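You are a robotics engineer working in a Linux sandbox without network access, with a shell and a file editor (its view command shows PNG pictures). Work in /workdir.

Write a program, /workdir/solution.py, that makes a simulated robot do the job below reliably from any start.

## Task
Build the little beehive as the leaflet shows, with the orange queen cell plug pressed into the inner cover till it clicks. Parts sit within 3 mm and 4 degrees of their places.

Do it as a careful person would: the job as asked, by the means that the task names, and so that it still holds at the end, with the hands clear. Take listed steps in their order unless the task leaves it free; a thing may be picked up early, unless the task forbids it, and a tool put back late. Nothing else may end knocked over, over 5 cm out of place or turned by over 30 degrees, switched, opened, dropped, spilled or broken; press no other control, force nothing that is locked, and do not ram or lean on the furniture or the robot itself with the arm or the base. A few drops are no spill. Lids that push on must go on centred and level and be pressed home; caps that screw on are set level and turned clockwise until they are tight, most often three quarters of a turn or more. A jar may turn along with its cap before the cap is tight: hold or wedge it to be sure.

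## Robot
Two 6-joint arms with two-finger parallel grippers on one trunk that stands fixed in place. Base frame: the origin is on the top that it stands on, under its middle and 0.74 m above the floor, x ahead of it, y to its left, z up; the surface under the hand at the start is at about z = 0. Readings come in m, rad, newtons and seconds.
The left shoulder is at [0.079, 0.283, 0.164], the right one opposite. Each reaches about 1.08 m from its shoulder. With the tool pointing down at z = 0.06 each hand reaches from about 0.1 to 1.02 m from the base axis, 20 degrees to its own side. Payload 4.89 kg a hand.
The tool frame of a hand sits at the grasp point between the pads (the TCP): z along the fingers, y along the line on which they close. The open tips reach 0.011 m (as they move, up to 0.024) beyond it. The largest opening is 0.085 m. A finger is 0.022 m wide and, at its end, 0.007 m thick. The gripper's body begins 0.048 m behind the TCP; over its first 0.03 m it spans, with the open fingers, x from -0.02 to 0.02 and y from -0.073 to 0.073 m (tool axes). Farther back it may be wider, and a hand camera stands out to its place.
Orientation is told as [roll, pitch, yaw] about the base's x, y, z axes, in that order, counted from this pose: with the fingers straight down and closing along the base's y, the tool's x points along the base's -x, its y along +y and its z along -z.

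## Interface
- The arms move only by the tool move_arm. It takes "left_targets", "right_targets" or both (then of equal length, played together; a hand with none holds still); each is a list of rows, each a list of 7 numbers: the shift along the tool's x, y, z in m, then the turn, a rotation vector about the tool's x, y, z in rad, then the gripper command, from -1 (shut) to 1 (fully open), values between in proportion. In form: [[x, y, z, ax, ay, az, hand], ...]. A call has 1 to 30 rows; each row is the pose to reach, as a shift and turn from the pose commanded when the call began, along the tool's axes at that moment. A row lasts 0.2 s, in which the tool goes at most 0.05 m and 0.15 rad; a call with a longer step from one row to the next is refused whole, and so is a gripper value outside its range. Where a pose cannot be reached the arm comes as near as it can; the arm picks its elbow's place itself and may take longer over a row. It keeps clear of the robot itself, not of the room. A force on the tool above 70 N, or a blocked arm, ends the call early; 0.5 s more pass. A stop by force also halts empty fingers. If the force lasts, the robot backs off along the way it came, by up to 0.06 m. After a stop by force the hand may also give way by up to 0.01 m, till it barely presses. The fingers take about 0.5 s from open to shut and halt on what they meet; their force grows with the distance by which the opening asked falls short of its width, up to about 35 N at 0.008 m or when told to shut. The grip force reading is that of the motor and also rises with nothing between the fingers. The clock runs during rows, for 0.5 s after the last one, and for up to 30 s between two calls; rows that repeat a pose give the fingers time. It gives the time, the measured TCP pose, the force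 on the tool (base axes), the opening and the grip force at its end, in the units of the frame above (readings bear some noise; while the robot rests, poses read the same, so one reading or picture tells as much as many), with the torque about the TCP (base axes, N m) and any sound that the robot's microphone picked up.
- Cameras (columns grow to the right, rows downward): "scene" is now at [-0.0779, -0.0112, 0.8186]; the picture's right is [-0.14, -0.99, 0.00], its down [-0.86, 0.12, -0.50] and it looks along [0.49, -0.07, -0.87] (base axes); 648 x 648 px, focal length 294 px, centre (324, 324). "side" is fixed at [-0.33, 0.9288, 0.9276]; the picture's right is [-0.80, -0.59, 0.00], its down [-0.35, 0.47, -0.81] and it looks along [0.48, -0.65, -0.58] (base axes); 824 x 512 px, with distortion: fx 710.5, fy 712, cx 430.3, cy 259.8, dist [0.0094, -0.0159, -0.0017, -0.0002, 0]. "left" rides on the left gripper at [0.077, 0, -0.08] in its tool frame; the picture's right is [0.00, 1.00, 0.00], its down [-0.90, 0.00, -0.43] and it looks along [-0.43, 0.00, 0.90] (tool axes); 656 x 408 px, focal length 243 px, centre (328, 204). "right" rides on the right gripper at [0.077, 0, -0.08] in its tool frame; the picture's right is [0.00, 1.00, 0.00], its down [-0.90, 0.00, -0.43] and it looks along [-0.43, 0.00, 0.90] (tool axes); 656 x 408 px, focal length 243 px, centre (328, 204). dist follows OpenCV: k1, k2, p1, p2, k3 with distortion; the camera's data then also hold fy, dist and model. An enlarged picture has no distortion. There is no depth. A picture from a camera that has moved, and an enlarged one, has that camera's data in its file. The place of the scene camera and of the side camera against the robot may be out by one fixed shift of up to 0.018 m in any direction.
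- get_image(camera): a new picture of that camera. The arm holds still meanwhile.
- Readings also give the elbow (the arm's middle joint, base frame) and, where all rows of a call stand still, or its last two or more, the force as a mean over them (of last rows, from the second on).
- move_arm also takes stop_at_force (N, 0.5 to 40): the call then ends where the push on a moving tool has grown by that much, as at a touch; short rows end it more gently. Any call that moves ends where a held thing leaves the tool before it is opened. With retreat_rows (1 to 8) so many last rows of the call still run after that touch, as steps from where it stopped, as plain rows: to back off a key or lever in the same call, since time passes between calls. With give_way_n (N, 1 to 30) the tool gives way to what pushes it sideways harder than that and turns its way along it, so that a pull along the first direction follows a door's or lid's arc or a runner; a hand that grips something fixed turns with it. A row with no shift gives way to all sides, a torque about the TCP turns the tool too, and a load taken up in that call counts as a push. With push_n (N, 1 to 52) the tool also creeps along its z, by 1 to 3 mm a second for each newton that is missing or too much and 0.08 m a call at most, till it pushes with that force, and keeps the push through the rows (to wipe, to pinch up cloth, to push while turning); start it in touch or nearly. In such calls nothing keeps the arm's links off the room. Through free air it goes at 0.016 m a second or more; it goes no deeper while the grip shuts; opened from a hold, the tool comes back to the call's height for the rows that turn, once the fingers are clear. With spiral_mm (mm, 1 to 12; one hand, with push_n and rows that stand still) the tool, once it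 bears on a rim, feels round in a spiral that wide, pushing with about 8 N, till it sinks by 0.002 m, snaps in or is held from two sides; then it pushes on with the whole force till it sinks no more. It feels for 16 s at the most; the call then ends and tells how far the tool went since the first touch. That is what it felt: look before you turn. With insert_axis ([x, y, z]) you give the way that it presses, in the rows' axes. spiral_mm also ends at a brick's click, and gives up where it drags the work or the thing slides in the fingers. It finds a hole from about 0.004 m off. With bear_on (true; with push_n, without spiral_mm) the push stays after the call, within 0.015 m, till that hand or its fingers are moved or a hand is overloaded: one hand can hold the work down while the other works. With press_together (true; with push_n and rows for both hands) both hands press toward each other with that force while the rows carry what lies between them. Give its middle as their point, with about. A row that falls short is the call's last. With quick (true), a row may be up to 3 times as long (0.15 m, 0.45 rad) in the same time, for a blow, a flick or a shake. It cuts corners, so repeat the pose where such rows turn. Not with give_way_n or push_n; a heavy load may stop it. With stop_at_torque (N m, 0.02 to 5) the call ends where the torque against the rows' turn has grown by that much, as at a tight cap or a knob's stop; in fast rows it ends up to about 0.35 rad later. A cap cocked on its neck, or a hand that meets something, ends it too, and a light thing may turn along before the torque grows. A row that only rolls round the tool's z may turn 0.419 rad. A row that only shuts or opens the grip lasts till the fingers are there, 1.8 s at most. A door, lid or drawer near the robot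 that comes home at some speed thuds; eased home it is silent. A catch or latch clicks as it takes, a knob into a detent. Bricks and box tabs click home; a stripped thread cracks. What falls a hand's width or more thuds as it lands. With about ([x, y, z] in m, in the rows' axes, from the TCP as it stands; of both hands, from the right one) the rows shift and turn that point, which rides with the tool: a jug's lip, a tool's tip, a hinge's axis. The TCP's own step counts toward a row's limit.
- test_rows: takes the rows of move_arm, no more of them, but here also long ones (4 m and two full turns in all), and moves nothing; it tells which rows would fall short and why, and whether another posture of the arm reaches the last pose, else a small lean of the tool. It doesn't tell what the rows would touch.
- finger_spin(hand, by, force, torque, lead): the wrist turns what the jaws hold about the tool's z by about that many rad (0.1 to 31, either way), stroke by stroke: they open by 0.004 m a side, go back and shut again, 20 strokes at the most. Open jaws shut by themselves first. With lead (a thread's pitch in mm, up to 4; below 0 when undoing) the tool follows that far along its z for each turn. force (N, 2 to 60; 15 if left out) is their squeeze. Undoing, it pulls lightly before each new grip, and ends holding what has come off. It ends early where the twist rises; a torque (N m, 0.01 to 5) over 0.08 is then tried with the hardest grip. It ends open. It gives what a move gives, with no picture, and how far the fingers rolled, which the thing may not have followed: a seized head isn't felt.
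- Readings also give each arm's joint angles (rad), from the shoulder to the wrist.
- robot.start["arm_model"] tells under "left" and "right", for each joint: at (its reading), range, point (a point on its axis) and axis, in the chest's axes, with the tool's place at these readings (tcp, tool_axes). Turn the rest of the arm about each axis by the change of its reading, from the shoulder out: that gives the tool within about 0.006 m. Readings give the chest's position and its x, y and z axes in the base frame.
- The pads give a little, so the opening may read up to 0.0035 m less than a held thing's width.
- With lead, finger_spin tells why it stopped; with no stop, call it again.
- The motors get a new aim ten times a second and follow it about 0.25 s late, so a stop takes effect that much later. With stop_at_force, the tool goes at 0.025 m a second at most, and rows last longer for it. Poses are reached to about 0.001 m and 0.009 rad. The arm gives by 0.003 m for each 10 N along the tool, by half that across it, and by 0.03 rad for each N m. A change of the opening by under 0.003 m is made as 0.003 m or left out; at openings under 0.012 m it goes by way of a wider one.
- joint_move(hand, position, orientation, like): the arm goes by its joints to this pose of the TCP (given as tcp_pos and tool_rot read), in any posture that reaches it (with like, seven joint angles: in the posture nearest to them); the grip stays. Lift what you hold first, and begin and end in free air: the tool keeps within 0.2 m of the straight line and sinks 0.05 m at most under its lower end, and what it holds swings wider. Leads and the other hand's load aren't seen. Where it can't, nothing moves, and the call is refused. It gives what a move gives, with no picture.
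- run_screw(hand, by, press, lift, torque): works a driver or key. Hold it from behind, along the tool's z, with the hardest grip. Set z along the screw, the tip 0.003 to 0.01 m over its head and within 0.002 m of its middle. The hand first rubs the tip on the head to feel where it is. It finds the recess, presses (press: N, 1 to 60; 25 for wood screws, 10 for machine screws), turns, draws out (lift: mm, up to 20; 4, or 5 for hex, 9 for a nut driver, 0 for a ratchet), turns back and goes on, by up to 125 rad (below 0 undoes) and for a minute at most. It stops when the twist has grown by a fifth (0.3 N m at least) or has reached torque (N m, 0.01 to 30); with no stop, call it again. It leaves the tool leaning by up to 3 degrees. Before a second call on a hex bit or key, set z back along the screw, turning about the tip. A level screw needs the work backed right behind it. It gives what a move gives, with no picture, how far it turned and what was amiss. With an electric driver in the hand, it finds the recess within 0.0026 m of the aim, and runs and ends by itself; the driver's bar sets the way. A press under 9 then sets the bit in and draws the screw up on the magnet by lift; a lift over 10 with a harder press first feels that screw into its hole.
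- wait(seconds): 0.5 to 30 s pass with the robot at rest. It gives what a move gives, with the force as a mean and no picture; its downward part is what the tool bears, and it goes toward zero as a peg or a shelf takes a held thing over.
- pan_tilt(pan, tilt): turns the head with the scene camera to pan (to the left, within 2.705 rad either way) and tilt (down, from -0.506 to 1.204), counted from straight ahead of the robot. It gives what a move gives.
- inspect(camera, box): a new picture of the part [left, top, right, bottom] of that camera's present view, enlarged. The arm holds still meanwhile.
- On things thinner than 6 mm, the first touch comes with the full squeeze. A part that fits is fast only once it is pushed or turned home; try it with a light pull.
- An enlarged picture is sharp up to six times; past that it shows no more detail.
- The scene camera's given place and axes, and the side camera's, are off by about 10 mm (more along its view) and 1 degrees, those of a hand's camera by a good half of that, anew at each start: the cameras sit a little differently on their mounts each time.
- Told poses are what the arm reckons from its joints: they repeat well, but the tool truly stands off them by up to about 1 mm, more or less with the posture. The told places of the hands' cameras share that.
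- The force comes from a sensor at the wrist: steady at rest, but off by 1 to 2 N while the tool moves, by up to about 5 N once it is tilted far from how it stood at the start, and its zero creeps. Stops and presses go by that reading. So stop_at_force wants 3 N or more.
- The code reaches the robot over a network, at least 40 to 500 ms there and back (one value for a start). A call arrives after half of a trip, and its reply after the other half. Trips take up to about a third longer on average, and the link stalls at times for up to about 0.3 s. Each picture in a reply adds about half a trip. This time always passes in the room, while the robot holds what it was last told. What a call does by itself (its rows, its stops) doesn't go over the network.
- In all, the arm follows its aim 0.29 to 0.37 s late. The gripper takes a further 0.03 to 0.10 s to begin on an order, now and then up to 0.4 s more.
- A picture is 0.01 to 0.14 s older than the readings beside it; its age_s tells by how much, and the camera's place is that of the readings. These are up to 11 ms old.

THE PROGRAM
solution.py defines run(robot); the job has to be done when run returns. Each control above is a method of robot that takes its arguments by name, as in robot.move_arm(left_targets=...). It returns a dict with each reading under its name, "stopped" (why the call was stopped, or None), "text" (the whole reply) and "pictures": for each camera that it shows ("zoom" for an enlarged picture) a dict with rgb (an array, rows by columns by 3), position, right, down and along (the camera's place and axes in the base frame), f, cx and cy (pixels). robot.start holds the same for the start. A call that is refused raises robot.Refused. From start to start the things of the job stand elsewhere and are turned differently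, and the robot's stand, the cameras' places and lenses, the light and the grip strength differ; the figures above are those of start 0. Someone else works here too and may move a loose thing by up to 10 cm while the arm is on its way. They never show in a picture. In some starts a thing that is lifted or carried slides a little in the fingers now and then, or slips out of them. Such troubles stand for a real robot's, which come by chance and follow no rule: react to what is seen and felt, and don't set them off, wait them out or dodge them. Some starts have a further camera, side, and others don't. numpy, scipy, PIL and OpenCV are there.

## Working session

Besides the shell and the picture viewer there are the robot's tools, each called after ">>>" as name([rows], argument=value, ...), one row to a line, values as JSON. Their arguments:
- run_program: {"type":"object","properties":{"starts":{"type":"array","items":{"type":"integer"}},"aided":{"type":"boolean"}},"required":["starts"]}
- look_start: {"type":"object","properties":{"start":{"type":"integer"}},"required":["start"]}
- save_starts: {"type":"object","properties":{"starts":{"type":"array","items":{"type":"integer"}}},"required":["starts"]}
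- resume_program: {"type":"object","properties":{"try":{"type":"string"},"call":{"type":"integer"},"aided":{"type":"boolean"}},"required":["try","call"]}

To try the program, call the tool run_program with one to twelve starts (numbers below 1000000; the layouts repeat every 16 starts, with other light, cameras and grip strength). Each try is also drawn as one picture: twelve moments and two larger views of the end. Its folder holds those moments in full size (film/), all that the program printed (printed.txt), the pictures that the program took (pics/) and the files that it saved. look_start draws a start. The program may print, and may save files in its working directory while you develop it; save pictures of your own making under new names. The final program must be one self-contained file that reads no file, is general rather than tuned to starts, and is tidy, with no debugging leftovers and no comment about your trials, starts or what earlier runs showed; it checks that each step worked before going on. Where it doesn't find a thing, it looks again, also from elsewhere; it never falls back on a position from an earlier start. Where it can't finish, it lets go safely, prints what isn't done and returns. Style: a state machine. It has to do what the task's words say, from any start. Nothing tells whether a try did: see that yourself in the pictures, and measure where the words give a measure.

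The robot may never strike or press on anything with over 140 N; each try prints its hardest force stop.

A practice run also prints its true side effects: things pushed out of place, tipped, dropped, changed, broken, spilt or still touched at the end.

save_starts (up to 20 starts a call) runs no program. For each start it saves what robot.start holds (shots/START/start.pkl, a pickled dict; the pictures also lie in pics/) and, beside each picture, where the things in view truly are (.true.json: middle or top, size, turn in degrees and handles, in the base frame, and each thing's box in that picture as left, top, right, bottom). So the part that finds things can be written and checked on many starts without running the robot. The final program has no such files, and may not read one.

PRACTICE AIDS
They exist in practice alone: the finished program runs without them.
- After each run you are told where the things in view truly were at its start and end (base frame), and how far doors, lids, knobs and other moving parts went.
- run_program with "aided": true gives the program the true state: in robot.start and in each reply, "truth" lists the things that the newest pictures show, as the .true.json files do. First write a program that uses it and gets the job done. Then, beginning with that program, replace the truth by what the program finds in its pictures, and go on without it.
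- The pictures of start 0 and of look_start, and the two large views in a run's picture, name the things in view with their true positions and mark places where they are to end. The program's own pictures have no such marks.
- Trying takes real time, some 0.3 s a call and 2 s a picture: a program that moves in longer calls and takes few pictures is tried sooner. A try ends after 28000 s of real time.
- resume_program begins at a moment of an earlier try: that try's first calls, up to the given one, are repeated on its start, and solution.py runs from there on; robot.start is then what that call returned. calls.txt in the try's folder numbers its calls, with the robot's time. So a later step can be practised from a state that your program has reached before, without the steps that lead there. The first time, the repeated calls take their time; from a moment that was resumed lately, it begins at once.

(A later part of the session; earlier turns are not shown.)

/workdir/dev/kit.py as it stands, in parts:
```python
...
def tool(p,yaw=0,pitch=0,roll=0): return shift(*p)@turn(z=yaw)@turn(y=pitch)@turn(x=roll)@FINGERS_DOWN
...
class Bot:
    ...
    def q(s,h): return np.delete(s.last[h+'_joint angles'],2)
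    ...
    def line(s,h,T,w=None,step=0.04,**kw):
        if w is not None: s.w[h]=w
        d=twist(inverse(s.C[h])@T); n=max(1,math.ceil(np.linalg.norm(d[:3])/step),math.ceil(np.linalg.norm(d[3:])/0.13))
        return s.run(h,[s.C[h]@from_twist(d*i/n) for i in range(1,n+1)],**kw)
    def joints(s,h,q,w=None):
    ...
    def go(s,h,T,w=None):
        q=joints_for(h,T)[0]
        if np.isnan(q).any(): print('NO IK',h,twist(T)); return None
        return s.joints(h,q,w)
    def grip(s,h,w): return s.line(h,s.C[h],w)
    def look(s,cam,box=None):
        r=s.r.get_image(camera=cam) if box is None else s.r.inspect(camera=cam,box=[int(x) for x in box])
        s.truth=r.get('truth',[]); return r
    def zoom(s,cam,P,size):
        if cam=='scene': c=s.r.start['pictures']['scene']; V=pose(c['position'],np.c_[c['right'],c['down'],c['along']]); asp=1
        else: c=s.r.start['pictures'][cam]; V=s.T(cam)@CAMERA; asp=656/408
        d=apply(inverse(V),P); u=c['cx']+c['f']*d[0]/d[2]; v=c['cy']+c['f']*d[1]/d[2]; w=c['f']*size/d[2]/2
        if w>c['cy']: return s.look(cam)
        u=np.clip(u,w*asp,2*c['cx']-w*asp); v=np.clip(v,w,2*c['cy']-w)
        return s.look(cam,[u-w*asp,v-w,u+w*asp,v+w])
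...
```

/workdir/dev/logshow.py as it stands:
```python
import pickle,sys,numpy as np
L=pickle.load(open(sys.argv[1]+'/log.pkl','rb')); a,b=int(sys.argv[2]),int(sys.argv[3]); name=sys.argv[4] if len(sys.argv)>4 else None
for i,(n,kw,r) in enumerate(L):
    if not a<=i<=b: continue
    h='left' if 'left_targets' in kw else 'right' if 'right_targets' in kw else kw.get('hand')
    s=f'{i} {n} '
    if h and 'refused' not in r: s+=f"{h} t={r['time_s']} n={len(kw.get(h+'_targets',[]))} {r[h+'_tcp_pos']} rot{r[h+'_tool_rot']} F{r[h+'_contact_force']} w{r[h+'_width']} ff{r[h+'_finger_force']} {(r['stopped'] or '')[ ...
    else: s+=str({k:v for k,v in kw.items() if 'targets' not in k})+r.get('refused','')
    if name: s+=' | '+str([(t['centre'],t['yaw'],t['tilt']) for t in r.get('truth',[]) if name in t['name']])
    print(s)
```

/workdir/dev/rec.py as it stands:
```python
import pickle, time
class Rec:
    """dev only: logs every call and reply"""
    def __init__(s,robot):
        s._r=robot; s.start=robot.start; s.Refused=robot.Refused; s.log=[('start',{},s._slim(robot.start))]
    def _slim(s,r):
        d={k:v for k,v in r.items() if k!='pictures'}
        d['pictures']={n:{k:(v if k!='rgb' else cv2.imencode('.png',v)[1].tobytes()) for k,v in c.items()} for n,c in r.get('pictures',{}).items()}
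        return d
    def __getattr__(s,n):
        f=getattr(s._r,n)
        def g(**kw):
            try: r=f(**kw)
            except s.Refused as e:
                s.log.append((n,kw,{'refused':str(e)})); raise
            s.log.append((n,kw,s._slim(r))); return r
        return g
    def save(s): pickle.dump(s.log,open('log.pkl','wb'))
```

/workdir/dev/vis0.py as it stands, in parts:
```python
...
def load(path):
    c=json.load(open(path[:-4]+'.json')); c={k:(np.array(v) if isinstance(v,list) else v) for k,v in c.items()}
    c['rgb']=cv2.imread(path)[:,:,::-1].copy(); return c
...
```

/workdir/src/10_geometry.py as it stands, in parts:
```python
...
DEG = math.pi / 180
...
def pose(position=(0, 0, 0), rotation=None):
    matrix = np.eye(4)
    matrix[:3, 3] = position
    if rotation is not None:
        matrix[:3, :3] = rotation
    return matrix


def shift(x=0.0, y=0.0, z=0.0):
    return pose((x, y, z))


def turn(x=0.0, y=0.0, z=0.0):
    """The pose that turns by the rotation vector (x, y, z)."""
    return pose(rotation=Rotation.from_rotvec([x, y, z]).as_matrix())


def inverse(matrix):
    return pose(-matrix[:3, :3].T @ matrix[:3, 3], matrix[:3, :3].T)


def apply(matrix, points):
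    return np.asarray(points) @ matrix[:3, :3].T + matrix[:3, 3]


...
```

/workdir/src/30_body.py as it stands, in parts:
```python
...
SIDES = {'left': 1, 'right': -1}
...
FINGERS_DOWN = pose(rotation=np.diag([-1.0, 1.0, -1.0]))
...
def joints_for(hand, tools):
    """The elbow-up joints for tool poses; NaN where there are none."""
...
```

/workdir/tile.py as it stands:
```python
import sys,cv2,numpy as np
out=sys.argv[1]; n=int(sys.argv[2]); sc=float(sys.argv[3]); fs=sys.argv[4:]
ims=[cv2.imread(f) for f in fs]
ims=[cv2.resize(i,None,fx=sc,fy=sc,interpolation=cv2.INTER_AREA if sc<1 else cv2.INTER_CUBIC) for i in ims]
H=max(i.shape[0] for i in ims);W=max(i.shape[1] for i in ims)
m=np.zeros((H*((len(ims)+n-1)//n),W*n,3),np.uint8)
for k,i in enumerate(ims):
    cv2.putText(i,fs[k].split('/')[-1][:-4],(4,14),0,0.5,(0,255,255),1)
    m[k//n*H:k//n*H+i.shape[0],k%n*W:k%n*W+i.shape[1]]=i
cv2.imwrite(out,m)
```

View /workdir/runs/009_start0/film.png

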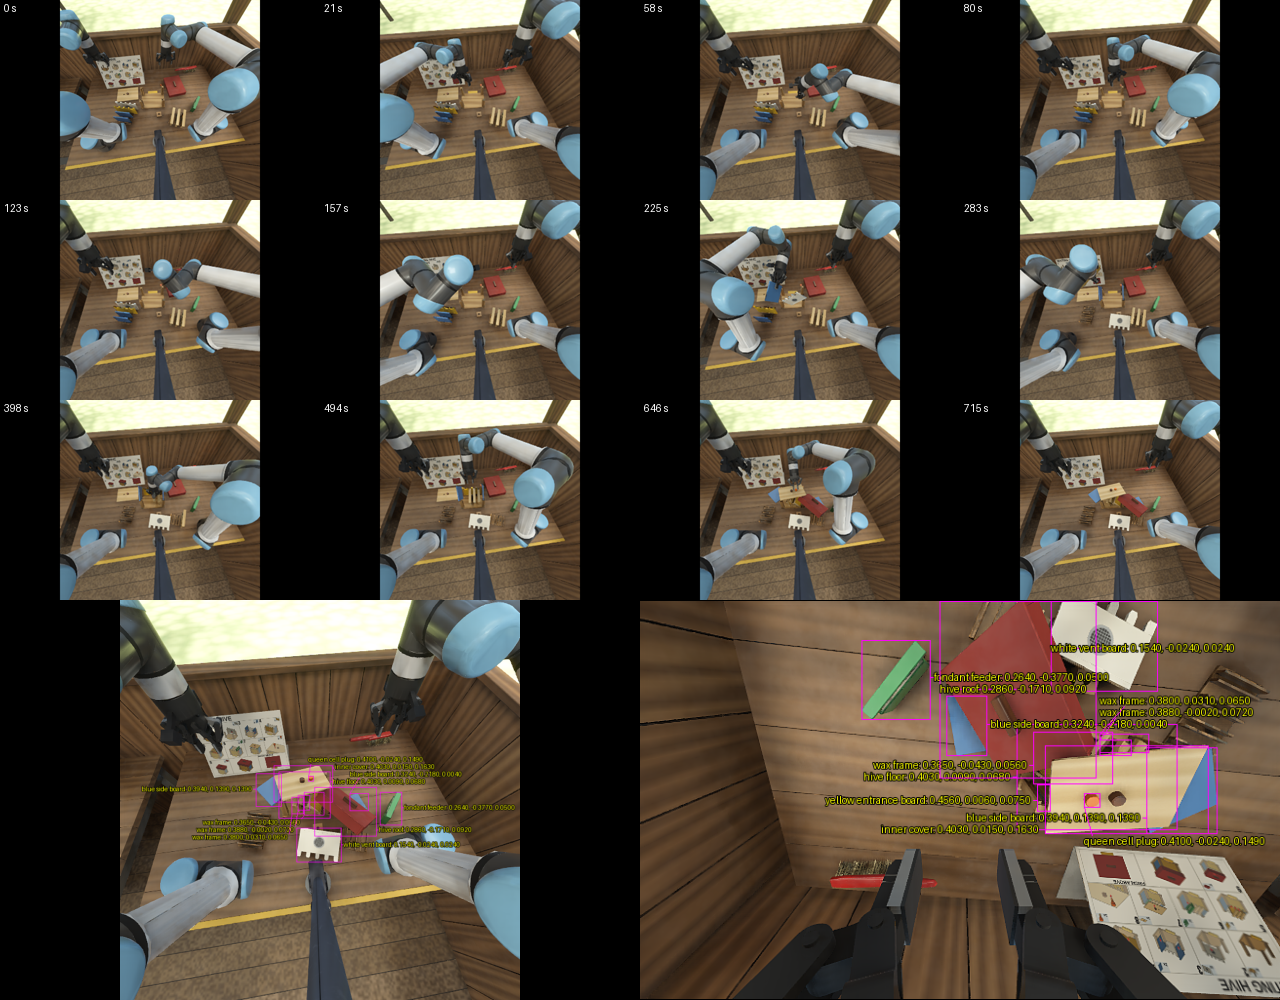

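```bash
cd /workdir && python3 dev/logshow.py runs/009_start0 83 90 vent | cut -c1-260; python3 dev/logshow.py runs/009_start0 105 121 blue | cut -c1-290;  python3 dev/logshow.py runs/009_start0 86 90 floor | cut -d'|' -f2
```

```text
83 inspect {'camera': 'scene', 'box': [191, 176, 308, 292]} | [([0.357, 0.063, 0.413], 103.0, 93)]
84 move_arm left t=175.2 n=16 [0.3211, 0.0173, 0.3403] rot[0.0, 0.002, -1.655] F[0.1, -0.4, -0.5] w0.0082 ff34.9   | [([0.32, 0.007, 0.287], 85.0, 10)]
85 move_arm left t=177.1 n=3 [0.3207, 0.0168, 0.2561] rot[-0.002, 0.002, -1.655] F[0.0, -0.4, -1.0] w0.0082 ff35.2   | [([0.32, 0.007, 0.203], 85.0, 10)]
86 move_arm left t=179.4 n=16 [0.3213, 0.0168, 0.2362] rot[-0.002, 0.004, -1.655] F[0.0, -0.1, 0.2] w0.0082 ff34.6 stopped in row 3 (left hand): the force on the too  | [([0.32, 0.006, 0.183], 85.0, 10)]
87 move_arm left t=181.0 n=1 [0.3216, 0.0167, 0.2369] rot[-0.002, 0.002, -1.655] F[0.0, -0.1, 0.9] w0.03 ff0.0   | [([0.32, 0.0, 0.149], 85.0, 42)]
88 move_arm left t=182.9 n=3 [0.3214, 0.0178, 0.3407] rot[0.002, 0.0, -1.663] F[0.5, -0.5, 0.2] w0.03 ff0.0   | [([0.32, 0.0, 0.149], 85.0, 42)]
89 move_arm left t=187.7 n=18 [0.2755, 0.2319, 0.3377] rot[-0.007, 0.004, 0.675] F[-0.1, -0.4, 0.2] w0.0273 ff0.1   | [([0.32, 0.0, 0.149], 85.0, 42)]
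90 move_arm left t=190.0 n=5 [0.2479, 0.267, 0.3196] rot[-0.001, 0.002, 1.323] F[-0.2, -0.7, 0.0] w0.0273 ff0.1   | [([0.32, 0.0, 0.149], 85.0, 42)]
105 inspect {'camera': 'scene', 'box': [191, 176, 308, 292]} | [([0.205, 0.277, 0.069], -104.0, 0), ([0.361, 0.069, 0.417], 93.0, 97)]
106 move_arm left t=233.2 n=16 [0.3965, 0.108, 0.3407] rot[-0.002, -0.002, -0.091] F[-0.3, -0.3, -0.9] w0.0082 ff34.8   | [([0.205, 0.277, 0.069], -104.0, 0), ([0.4, 0.108, 0.291], 175.0, 3)]
107 move_arm left t=235.0 n=3 [0.3969, 0.108, 0.2564] rot[-0.002, -0.002, -0.091] F[0.1, -0.1, -0.4] w0.0082 ff35.1   | [([0.205, 0.277, 0.069], -104.0, 0), ([0.4, 0.107, 0.207], 175.0, 3)]
108 move_arm left t=237.1 n=16 [0.3975, 0.1077, 0.2427] rot[-0.002, -0.002, -0.091] F[0.5, -0.2, 0.5] w0.0082 ff34.9 stopped in row 3 (left hand): the force on the too  | [([0.205, 0.277, 0.069], -104.0, 0), ([0.401, 0.107, 0.194], 175.0, 4)]
109 move_arm left t=238.7 n=1 [0.3973, 0.1077, 0.2428] rot[-0.002, 0.0, -0.091] F[0.3, -0.2, 0.5] w0.03 ff0.0   | [([0.205, 0.277, 0.069], -104.0, 0), ([0.389, 0.108, 0.161], 175.0, 36)]
110 move_arm left t=240.5 n=3 [0.3959, 0.1086, 0.3406] rot[-0.002, -0.002, -0.091] F[0.0, -0.8, 0.1] w0.03 ff0.1   | [([0.205, 0.277, 0.069], -104.0, 0), ([0.389, 0.108, 0.161], 175.0, 36)]
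111 move_arm left t=244.0 n=11 [0.2034, 0.2775, 0.3201] rot[-0.002, 0.003, 1.331] F[0.0, -0.2, 0.3] w0.0269 ff0.1   | [([0.205, 0.277, 0.069], -104.0, 0), ([0.389, 0.108, 0.161], 175.0, 36)]
112 move_arm left t=246.0 n=4 [0.203, 0.2771, 0.1685] rot[0.0, 0.003, 1.33] F[0.2, -0.6, 0.9] w0.0269 ff0.1   | [([0.205, 0.277, 0.069], -104.0, 0), ([0.389, 0.108, 0.161], 175.0, 36)]
113 move_arm left t=249.1 n=2 [0.2031, 0.2769, 0.1212] rot[0.0, 0.003, 1.33] F[0.6, -0.3, 0.6] w0.0269 ff0.1   | [([0.205, 0.277, 0.069], -104.0, 0), ([0.389, 0.108, 0.161], 175.0, 36)]
114 move_arm left t=250.8 n=1 [0.2032, 0.2768, 0.1212] rot[-0.002, 0.003, 1.33] F[0.8, -0.4, 0.9] w0.0082 ff35.0   | [([0.204, 0.277, 0.069], -104.0, 0), ([0.389, 0.108, 0.161], 175.0, 36)]
115 move_arm left t=252.9 n=5 [0.2038, 0.2767, 0.3196] rot[-0.001, 0.004, 1.321] F[0.5, -1.2, -0.4] w0.0082 ff34.7   | [([0.204, 0.277, 0.267], -104.0, 0), ([0.389, 0.108, 0.161], 175.0, 36)]
116 move_arm left t=257.0 n=14 [0.3788, -0.0863, 0.3395] rot[-0.002, 0.003, -0.087] F[0.0, 1.0, -0.2] w0.0082 ff34.9   | [([0.371, -0.086, 0.289], 175.0, 16), ([0.389, 0.108, 0.161], 175.0, 36)]
117 move_arm left t=259.0 n=3 [0.3783, -0.0861, 0.2558] rot[-0.002, 0.002, -0.085] F[0.2, -0.4, 0.4] w0.0082 ff34.9   | [([0.37, -0.085, 0.205], 175.0, 16), ([0.389, 0.108, 0.161], 175.0, 36)]
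118 move_arm left t=261.3 n=16 [0.3782, -0.0859, 0.2341] rot[-0.002, 0.002, -0.085] F[-0.2, 0.2, -0.1] w0.0082 ff35.0 stopped in row 4 (left hand): the force on the too  | [([0.37, -0.085, 0.184], 175.0, 17), ([0.389, 0.108, 0.161], 175.0, 36)]
119 move_arm left t=262.9 n=1 [0.3783, -0.0859, 0.2346] rot[-0.002, 0.003, -0.085] F[0.0, 0.1, 0.4] w0.03 ff0.1   | [([0.384, -0.086, 0.159], 175.0, 41), ([0.389, 0.108, 0.161], 175.0, 36)]
120 move_arm left t=264.8 n=3 [0.3796, -0.0859, 0.3403] rot[0.0, -0.002, -0.092] F[0.0, -0.6, 0.0] w0.03 ff0.0   | [([0.384, -0.086, 0.159], 175.0, 41), ([0.389, 0.108, 0.161], 175.0, 36)]
121 move_arm left t=268.5 n=12 [0.2904, 0.256, 0.3208] rot[-0.002, -0.002, 1.319] F[0.4, 0.1, 0.1] w0.0269 ff0.1   | [([0.384, -0.086, 0.159], 175.0, 41), ([0.389, 0.108, 0.161], 175.0, 36)]
 [([0.403, 0.01, 0.068], 85.0, 0)]
 [([0.403, 0.01, 0.068], 85.0, 0)]
 [([0.403, 0.01, 0.068], 85.0, 0)]
 [([0.403, 0.01, 0.068], 85.0, 0)]
 [([0.403, 0.01, 0.068], 85.0, 0)]
```

```bash
cd /workdir/tmp/p9 && python3 ../../tile.py ../a.png 4 0.75 05[49]*.png 056*.png 06[146]*.png 075* 078* 080* 083* 097* 128*
```

```text
(no output)
```

View /workdir/tmp/a.png

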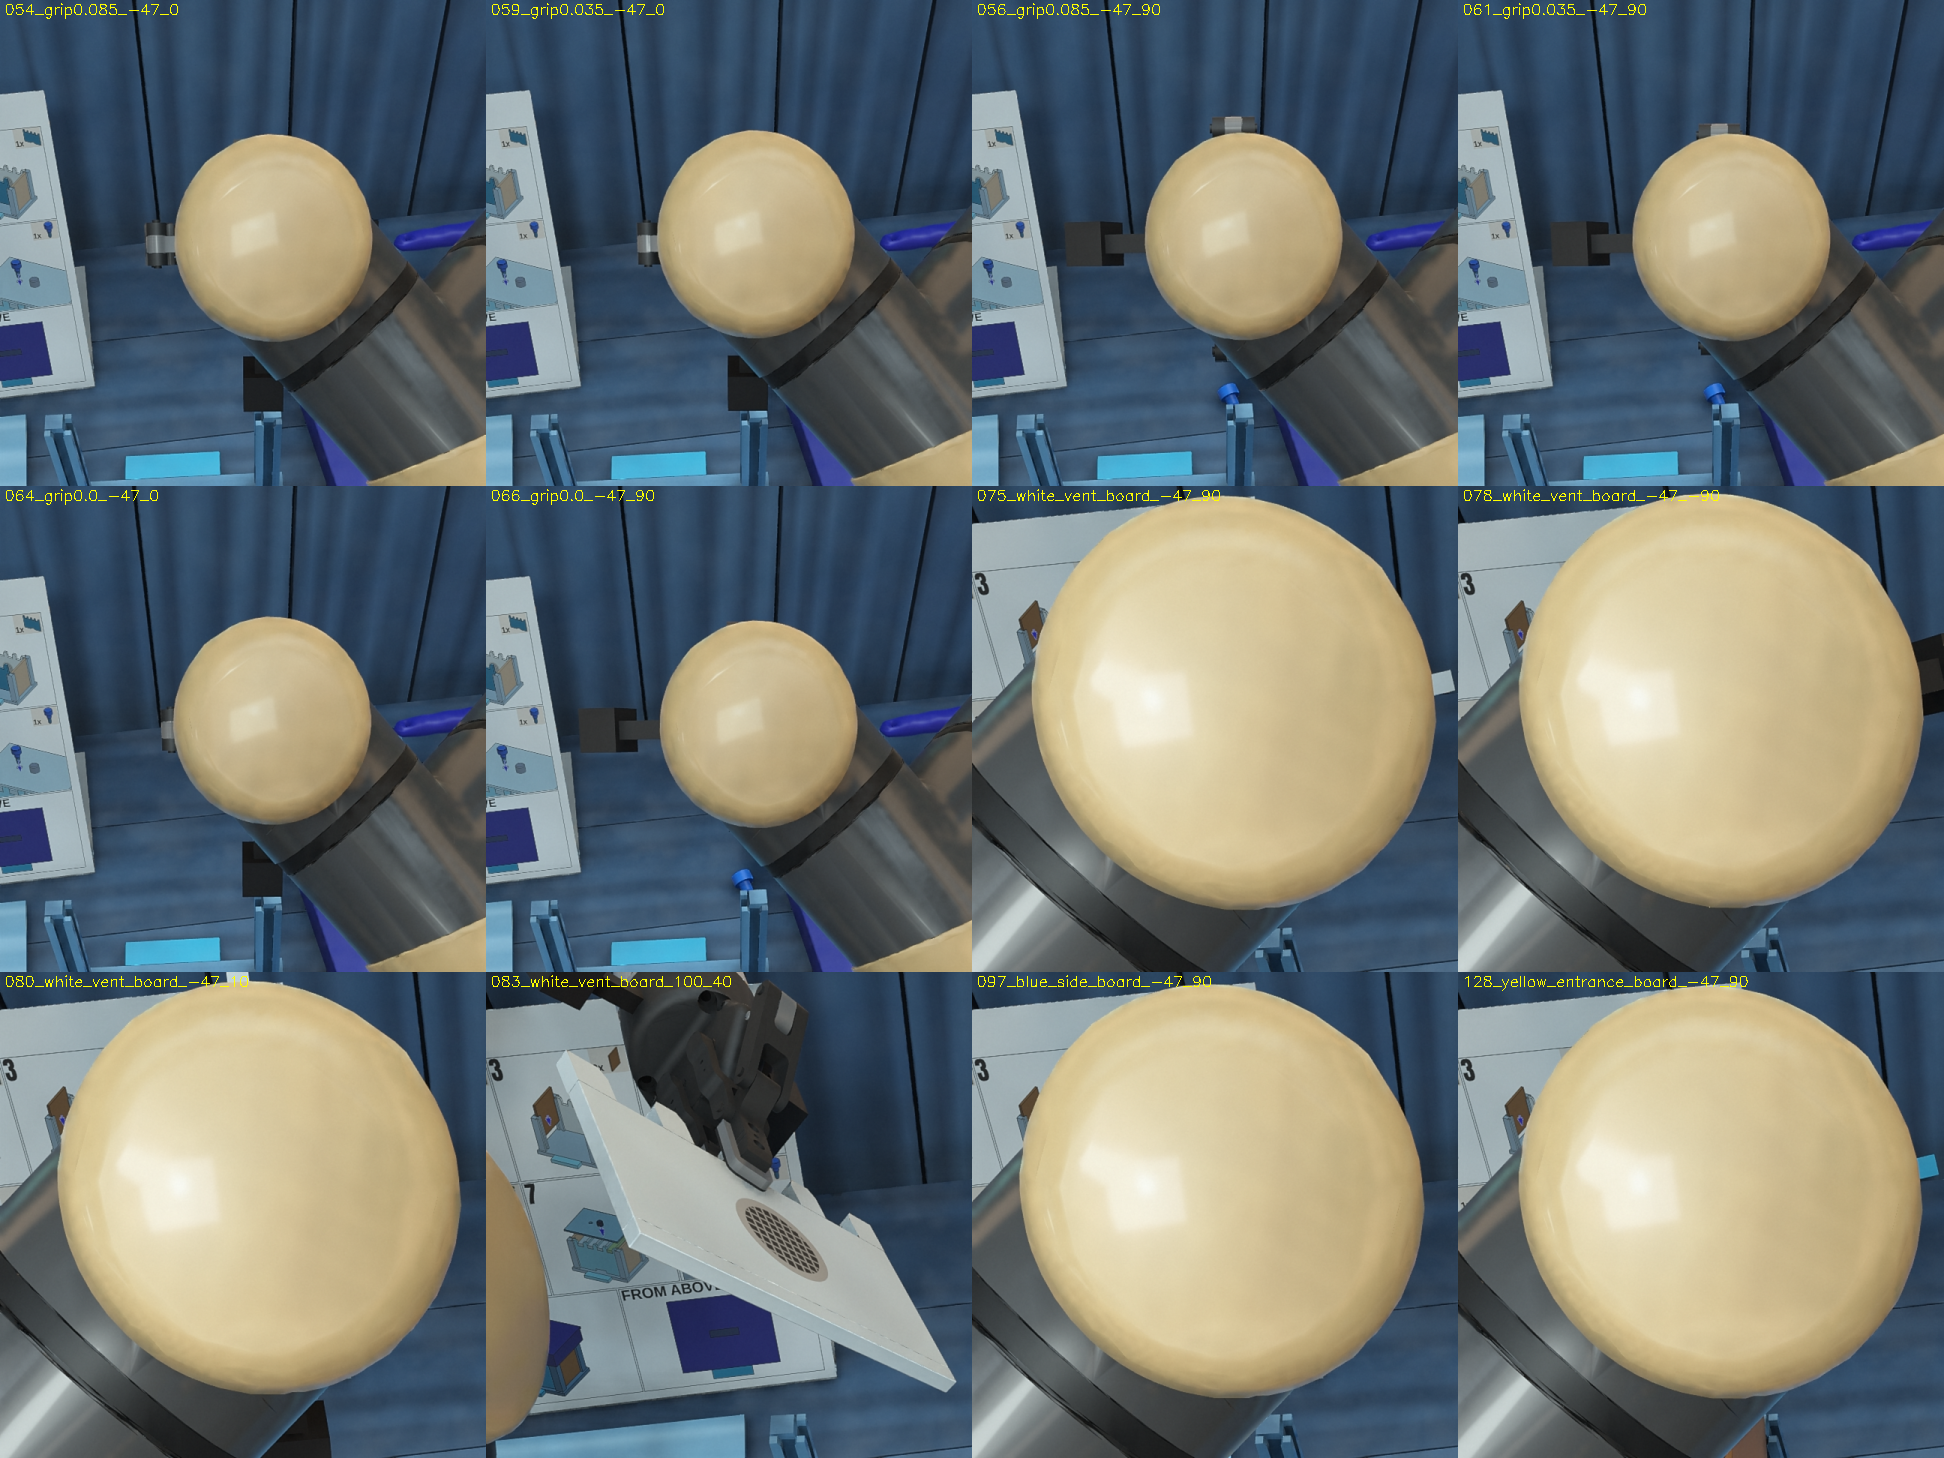

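```bash
cd /workdir && cat > tmp/t3.py <<'E'
import pickle,sys
for f in ('10_geometry','30_body'): exec(open(f'src/{f}.py').read())
np.set_printoptions(precision=1,suppress=True,linewidth=200)
L=pickle.load(open('runs/009_start0/log.pkl','rb'))
for h,name,a,b in(('left','vent',70,85),('left','blue',93,107),('left','yellow',125,135),('right','wax',141,159),('right','roof',212,219),('left','cover',232,247),('right','plug',256,267)):
    print(name)
    for i in range(a,b+1):
        n,kw,r=L[i]
        if n!='move_arm': continue
        T=pose(r[h+'_tcp_pos'],Rotation.from_euler('xyz',r[h+'_tool_rot']).as_matrix())@FINGERS_DOWN
        ts=sorted([t for t in r['truth'] if name in t['name']],key=lambda t:np.linalg.norm(t['centre']-T[:3,3]))
        if ts: print('  ',i,r['time_s'],'centre',apply(inverse(T),ts[0]['centre'])*1e3,'g',-T[2,:3],r[h+'_width'],np.array(r[h+'_contact_force']))
E
python3 tmp/t3.py
```

```text
vent
   70 137.4 centre [ 0.2 -0.5 49.2] g [ 0. -0.  1.] 0.0285 [ 1.2 -0.1  0.5]
   71 139.1 centre [ 0.4  0.2 49.2] g [ 0. -0.  1.] 0.0082 [0.8 0.3 1. ]
   72 141.4 centre [ 0.  -0.5 49.1] g [ 0. -0.  1.] 0.0082 [ 0.1 -0.3 -1.2]
   73 146.3 centre [ 0.2 -0.2 49.2] g [ 0.2 -0.5  0.8] 0.0082 [0.8 0.8 0. ]
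   74 148.6 centre [ 0.2  0.4 48.8] g [-0.  -0.7  0.7] 0.0082 [1.  0.3 0.8]
   76 154.2 centre [ 0.4 -0.2 49.6] g [0.5 0.5 0.7] 0.0082 [0.8 0.  0.8]
   77 156.6 centre [-0.4  0.2 48.8] g [0.  0.7 0.7] 0.0082 [0.7 0.4 0.1]
   79 161.3 centre [-0.2 -0.3 49.5] g [ 0.7 -0.1  0.7] 0.0082 [0.2 0.3 0.5]
   81 167.1 centre [-8.6  0.  54.3] g [-0.8  0.3  0.4] 0.0082 [ 2.3 -1.3  0.5]
   82 169.9 centre [-9.9  0.2 53.8] g [-0.8  0.6 -0.2] 0.0082 [ 3.7 -3.6  1.1]
   84 175.2 centre [-10.5  -0.2  53.3] g [-0.  0.  1.] 0.0082 [ 0.1 -0.4 -0.5]
   85 177.1 centre [-9.9  0.2 53.1] g [-0.  0.  1.] 0.0082 [ 0.  -0.4 -1. ]
blue
   93 197.0 centre [-0.  -0.5 48.4] g [-0.  0.  1.] 0.0082 [ 0.3 -0.6  1.1]
   94 199.4 centre [-0.1 -0.  48.8] g [-0.  0.  1.] 0.0082 [ 0.3 -0.8 -0.7]
   95 204.3 centre [ 0.4 -0.4 48.6] g [ 0.2 -0.6  0.8] 0.0082 [0.  0.2 0.8]
   96 206.6 centre [ 0.1  0.1 48. ] g [ 0.  -0.7  0.7] 0.0082 [0.8 0.7 0.5]
   98 212.2 centre [ 0.1  0.1 48.4] g [0.5 0.5 0.7] 0.0082 [ 0.3 -0.1  0.3]
   99 214.7 centre [-0.   0.2 48.3] g [-0.   0.7  0.7] 0.0082 [0.4 0.1 0.8]
   101 219.3 centre [ 0.4 -0.1 48.3] g [ 0.7 -0.1  0.7] 0.0082 [0.3 0.  1.1]
   103 225.0 centre [ 0.5  0.1 49. ] g [-0.8  0.3  0.5] 0.0082 [ 2.3 -1.9  0.3]
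   104 227.9 centre [-3.9 -0.3 49. ] g [-0.8  0.6 -0.2] 0.0082 [ 3.2 -3.2  0.8]
   106 233.2 centre [-3.4  0.4 49.7] g [0. 0. 1.] 0.0082 [-0.3 -0.3 -0.9]
   107 235.0 centre [-3.1 -0.6 49.4] g [0. 0. 1.] 0.0082 [ 0.1 -0.1 -0.4]
yellow
   125 277.9 centre [ 1.3 -0.2 50.6] g [0. 0. 1.] 0.0082 [ 0.6 -0.6 -0.9]
   126 282.8 centre [ 0.8 -0.2 50.4] g [ 0.2 -0.6  0.8] 0.0082 [0.3 0.3 0.1]
   127 285.0 centre [ 1.1  0.2 50.1] g [-0.  -0.7  0.7] 0.0082 [0.4 0.4 0.1]
   129 290.7 centre [ 1.  -0.3 50.3] g [0.5 0.5 0.7] 0.0082 [1.2 0.4 0.7]
   130 293.1 centre [ 1.2 -0.2 50.7] g [0.  0.7 0.7] 0.0082 [0.5 0.7 0.7]
   132 298.8 centre [ 1.2 -0.6 50.2] g [ 0.2 -0.2  1. ] 0.0082 [ 0.1  0.2 -0.3]
   133 302.0 centre [ 1.3  0.5 50.6] g [-0. -0.  1.] 0.0082 [ 0.3 -0.2 -0.5]
   134 303.8 centre [ 1.2 -0.2 50. ] g [-0. -0.  1.] 0.0082 [-0.1 -0.4 -0.6]
   135 310.6 centre [ 0.6  0.3 50.4] g [ 0. -0.  1.] 0.0082 [-0.5 -0.4  0.9]
wax
   141 326.4 centre [-0.  -1.1 43.9] g [ 0. -0.  1.] 0.0402 [-0.3 -0.4  0. ]
   142 328.2 centre [ 0.4 -0.3 44.1] g [ 0. -0.  1.] 0.0215 [-0.5  0.1  0.5]
   143 330.6 centre [ 0.4 -0.  44.6] g [ 0. -0.  1.] 0.0215 [-0.7  0.1 -0.9]
   144 334.5 centre [ 0.2 -0.4 44.1] g [ 0.  -0.7  0.7] 0.0215 [-0.1 -1.2 -1. ]
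   146 340.2 centre [ 0.4 -1.  43.5] g [0.5 0.5 0.7] 0.0215 [ 0.4 -1.6 -1.1]
   147 342.6 centre [ 0.8 -1.4 43.9] g [-0.   0.7  0.7] 0.0215 [ 0.2 -0.8 -0.7]
   149 347.3 centre [ 0.3 -1.  43.9] g [ 0.7 -0.1  0.7] 0.0215 [ 0.3 -1.6 -1.3]
   151 353.1 centre [ 4.6 -0.5 46.6] g [-0.8  0.6  0.1] 0.0215 [ 0.3 -1.5 -0.4]
   152 354.9 centre [ 5.2 -0.6 46.7] g [-0.8  0.6 -0.2] 0.0215 [ 0.6 -1.8 -0.6]
   154 360.5 centre [ 4.1 -0.2 46.5] g [0.5 0.1 0.9] 0.0215 [-1.1 -1.3 -0.5]
   155 362.8 centre [ 4.5  0.3 46.8] g [ 0.5 -0.5  0.7] 0.0215 [ 0.3 -1.6 -1.7]
   157 366.9 centre [ 4.5 -0.5 46.4] g [ 0. -0.  1.] 0.0215 [-0.6 -0.8 -0.1]
   158 368.7 centre [ 5.  -0.2 45.7] g [ 0. -0.  1.] 0.0215 [-0.1 -0.2  0. ]
   159 371.0 centre [ 4.2  0.  46.5] g [ 0. -0.  1.] 0.0215 [-0.4  0.   1.6]
roof
   212 504.0 centre [ 1.5 -0.2 40.6] g [ 0. -0.  1.] 0.0179 [-1.3 -0.4 -0.1]
   213 506.7 centre [ 2.  -0.1 41. ] g [ 0. -0.  1.] 0.0179 [ 0.  -0.6 -3.6]
   214 511.6 centre [ 3.9  0.6 47.2] g [ 0.  -0.7  0.7] 0.0179 [ 0.5 -1.4 -3.5]
   216 516.1 centre [ 3.6 -0.3 46.8] g [ 0.7 -0.   0.7] 0.0179 [ 1.1 -1.1 -3.2]
   218 521.8 centre [-2.3  0.7 47.2] g [-1.   0.1  0.2] 0.0179 [-0.1 -1.7 -2.4]
   219 524.6 centre [-314.9 -110.3  -64.5] g [-0.9 -0.  -0.5] 0.0 [ 0.7 -3.   0.2]
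cover
   232 554.9 centre [-0.4 -0.4 22.1] g [-0.  0.  1.] 0.0218 [-0.6 -0.9  8.3]
   233 557.7 centre [-0.4 -0.3 22.1] g [-0. -0.  1.] 0.0218 [ 0.5 -0.7 -2.8]
   234 561.5 centre [-0.7 -0.4 22. ] g [-0.  -0.7  0.7] 0.0218 [ 0.7  0.5 -0.3]
   236 566.0 centre [-1.  -0.1 22.3] g [ 0.7 -0.   0.7] 0.0218 [ 1.  -0.4 -0.8]
   238 571.7 centre [-0.7 -0.4 21.8] g [-1.  -0.1  0.3] 0.0218 [ 2.8 -3.  -0.8]
   239 574.8 centre [-0.5  0.6 22.9] g [-0.9 -0.  -0.5] 0.0218 [ 3.  -3.6 -0.1]
   241 578.1 centre [-1.1 -0.1 22.6] g [-0.9  0.5 -0. ] 0.0218 [ 2.7 -4.  -0.8]
   243 583.8 centre [-0.5  0.2 21.7] g [0.3 0.3 0.9] 0.0215 [ 0.7 -0.8 -1.7]
   244 586.1 centre [ 0.1  0.5 21.7] g [ 0. -0.  1.] 0.0215 [ 0.4 -0.4 -1.8]
   245 588.1 centre [-0.2  0.4 22.4] g [ 0. -0.  1.] 0.0215 [0.7 0.6 7.1]
   246 589.8 centre [-0.5  0.  23.8] g [ 0. -0.  1.] 0.0215 [ 0.1 -1.4  2.1]
   247 591.9 centre [ 1.5  1.7 24.2] g [ 0. -0.  1.] 0.0402 [ 0.4 -0.6 -0.3]
plug
   256 614.1 centre [12.3 -0.5 30.1] g [-0.5  0.   0.9] 0.0215 [-0.3 -0.3  0.5]
   257 617.0 centre [12.2  0.2 30. ] g [-0.5  0.   0.9] 0.0215 [-0.7 -0.6 -0.2]
   259 622.8 centre [12.   0.4 31. ] g [ 0.3 -0.5  0.8] 0.0215 [ 0.6 -1.1 -0.3]
   260 624.9 centre [11.7  0.6 30.3] g [ 0.  -0.7  0.7] 0.0215 [ 0.9 -1.1 -0.7]
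   262 630.5 centre [13.  -0.  30.9] g [0.5 0.5 0.7] 0.0215 [ 0.8 -1.4  0.1]
   263 632.9 centre [12.3 -0.4 30.9] g [0.  0.7 0.7] 0.0215 [ 0.3 -1.1 -0.1]
   265 638.8 centre [12.9  0.4 30.5] g [ 0.5 -0.2  0.9] 0.0215 [-1.2 -0.8  1. ]
   266 640.8 centre [12.   0.7 30.2] g [ 0.7 -0.   0.7] 0.0215 [-1.1 -1.2  0.2]
   267 642.5 centre [12.3  0.3 30.3] g [ 0.7 -0.   0.7] 0.0215 [-0.5 -1.7  6.9]
```

```bash
cd /workdir && cat > dev/dump.py <<'E'
import pickle,os,sys,cv2,numpy as np,shutil
L=pickle.load(open(sys.argv[1]+'/log.pkl','rb')); out=sys.argv[2]; shutil.rmtree(out,ignore_errors=True); os.makedirs(out)
for i,(n,kw,r) in enumerate(L):
    for k,c in r.get('pictures',{}).items():
        cv2.imwrite(f"{out}/{i:03d}_{r.get('note',kw.get('camera',k)).replace(' ','_')}.png",cv2.imdecode(np.frombuffer(c['rgb'],np.uint8),1)[:,:,::-1])
E
python3 dev/dump.py runs/009_start0 tmp/p9 && cd tmp/p9 && python3 ../../tile.py ../a.png 4 0.7 105* 153* 173* 240* 242* 258* 271* 289*
```

```text
(no output)
```

View /workdir/tmp/a.png

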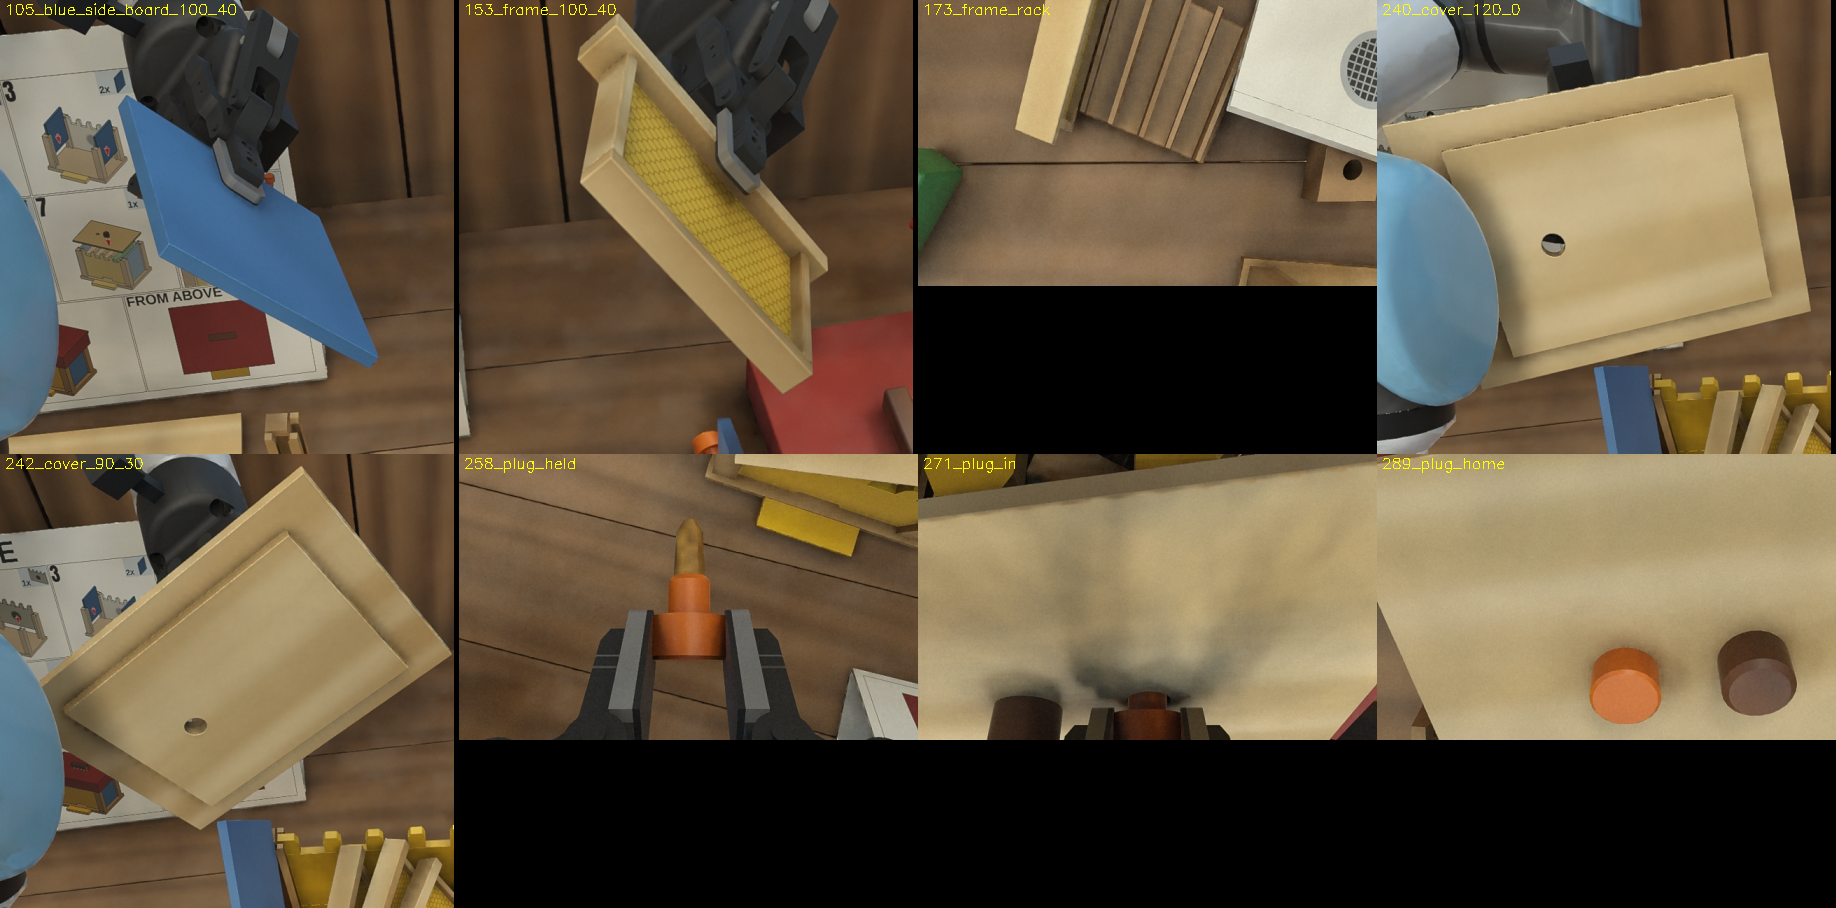

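```bash
cd /workdir && cat > dev/probe3.py <<'E'
def main(robot):
    b=Bot(robot); S=list(robot.start['truth'])
    rest=np.array([0.1,-0.4,1.6,1.2,math.pi/2,0])
    for h in SIDES: b.joints(h,rest)
    b.look('scene'); S=b.truth+S
    def note(t): robot.log[-1][2]['note']=t
    eye=robot.start['pictures']['scene']['position']
    def present(h,name,ahead,size,views):
        P=np.array([0.36,0.07*SIDES[h],0.38]); az=math.atan2(P[1]-eye[1],P[0]-eye[0])
        for pitch,spin in views:
            T=tool(P,az,pitch*DEG)@turn(z=spin*DEG)@shift(z=-ahead)
            if b.go(h,T) is None: continue
            b.zoom('scene',P,size); note(f'{name} {pitch} {spin}'); robot.log[-1][2]['tool']=b.T(h)
    for w in(0.085,0.035,0.0):
        b.grip('right',w); present('right',f'grip{w}',-0.07,0.27,[(45,0),(45,90)])
    b.joints('right',rest)
    def near(h,p,yaw):
        o=[tool(p,yaw+k*math.pi) for k in(0,1)]; q=joints_for(h,o); return o[np.nanargmin(np.abs(q[:,5]))]
    def show(h,name,nr,top,depth,w0,ax,ahead,size,views):
        t=sorted([t for t in S if t['name']==name],key=lambda t:0 if nr is None else np.linalg.norm(t['centre']-nr))[0]
        c=t['centre']; T=near(h,[c[0],c[1],top-depth+0.024],t['yaw']*DEG+ax)
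        up=T.copy(); up[2,3]=0.32; b.go(h,up,w0); b.line(h,shift(z=0.05)@T); b.line(h,T,stop_at_force=6); b.grip(h,0); b.line(h,up)
        present(h,name,ahead,size,views)
        b.go(h,up); b.line(h,shift(z=0.03)@T); b.line(h,T,stop_at_force=6); b.grip(h,w0); b.line(h,up)
    show('left','white vent board',None,0.13,0.036,0.028,0,0.05,0.2,[(45,90),(45,-90)])
    show('left','yellow entrance board',None,0.13,0.036,0.028,0,0.05,0.2,[(45,90),(45,-90)])
    show('left','blue side board',np.array([.5,.2,0]),0.13,0.036,0.028,0,0.05,0.19,[(45,90)])
    show('left','inner cover',None,0.028,0.019,0.045,math.pi/2,0.03,0.24,[(45,0),(45,90),(55,45)])
    b.joints('left',rest)
    show('right','wax frame',np.array([.239,-.2,.058]),0.108,0.03,0.04,math.pi/2,0.045,0.19,[(45,90),(45,50),(45,0)])
    show('right','fondant feeder',None,0.1,0.02,0.045,math.pi/2,0.055,0.19,[(45,90),(45,50),(45,0),(15,70)])
    show('right','hive roof',None,0.068,0.018,0.045,0,0.04,0.3,[(45,90),(45,0),(80,10),(105,0)])
    b.joints('right',rest)
E
cat src/10_geometry.py src/30_body.py dev/rec.py dev/kit.py dev/probe3.py > solution.py
```

```text
(no output)
```

>>> run_program(starts=[3], aided=true)

```text
start 3: the program ran to its end; ended at 260 s after 136 calls; force stops 0; side effects: none; picture: runs/010_start3/film.png
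truly, at the start (base frame, m): hive floor middle [0.425, -0.006, 0.068], turned -90.0 degrees; blue side board middle [0.175, 0.299, 0.069], turned -108.0 degrees; blue side board middle [0.216, 0.286, 0.069], turned -108.0 degrees; yellow entrance board middle [0.258, 0.272, 0.069], turned -108.0 degrees; white vent board middle [0.3, 0.258, 0.069], turned -108.0 degrees; wax frame middle [0.239, -0.201, 0.058], turned -110.0 degrees; wax frame middle [0.223, -0.245, 0.058], turned -110.0 degrees; wax frame middle [0.207, -0.288, 0.058], turned -110.0 degrees; fondant feeder middle [0.401, -0.334, 0.05], turned 20.0 degrees; inner cover middle [0.464, 0.293, 0.014], turned 73.0 degrees; hive roof middle [0.586, -0.287, 0.034], turned -89.0 degrees; queen cell plug middle [0.251, 0.038, 0.008], turned -68.0 degrees; beehive leaflet middle [0.702, 0.285, 0.133], turned -89.0 degrees; board rack middle [0.237, 0.279, 0.013], turned -108.0 degrees; hand brush middle [0.74, -0.42, 0.039], turned -82.0 degrees; frame rack middle [0.223, -0.245, 0.011], turned -110.0 degrees
truly, at the end (base frame, m): hive floor middle [0.425, -0.006, 0.068], turned -90.0 degrees; blue side board middle [0.174, 0.299, 0.069], turned -108.0 degrees; blue side board middle [0.216, 0.286, 0.069], turned -108.0 degrees; yellow entrance board middle [0.257, 0.272, 0.069], turned -108.0 degrees; white vent board middle [0.3, 0.258, 0.069], turned -108.0 degrees; wax frame middle [0.239, -0.202, 0.058], turned -110.0 degrees; wax frame middle [0.223, -0.245, 0.058], turned -110.0 degrees; wax frame middle [0.216, -0.29, 0.058], turned -110.0 degrees; fondant feeder middle [0.401, -0.334, 0.05], turned 20.0 degrees; inner cover middle [0.464, 0.293, 0.014], turned 72.0 degrees; hive roof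 middle [0.586, -0.286, 0.034], turned -89.0 degrees; queen cell plug middle [0.251, 0.038, 0.008], turned -68.0 degrees
```

```bash
cd /workdir && python3 dev/dump.py runs/010_start3 tmp/p10 && cd tmp/p10 && ls | tr '\n' ' ' && python3 ../../tile.py ../a.png 5 0.6 *white* *yellow* *cover* *wax* *feeder* *roof* | head -3
```

```text
000_left.png 000_right.png 000_scene.png 000_side.png 003_scene.png 006_grip0.085_45_0.png 008_grip0.085_45_90.png 011_grip0.035_45_0.png 013_grip0.035_45_90.png 016_grip0.0_45_0.png 018_grip0.0_45_90.png 027_white_vent_board_45_90.png 030_white_vent_board_45_-90.png 043_yellow_entrance_board_45_90.png 046_yellow_entrance_board_45_-90.png 059_blue_side_board_45_90.png 072_inner_cover_45_0.png 074_inner_cover_45_90.png 076_inner_cover_55_45.png 089_wax_frame_45_90.png 091_wax_frame_45_50.png 093_wax_frame_45_0.png 105_fondant_feeder_45_90.png 107_fondant_feeder_45_50.png 109_fondant_feeder_45_0.png 111_fondant_feeder_15_70.png 123_hive_roof_45_90.png 125_hive_roof_45_0.png 127_hive_roof_80_10.png 129_hive_roof_105_0.png 
```

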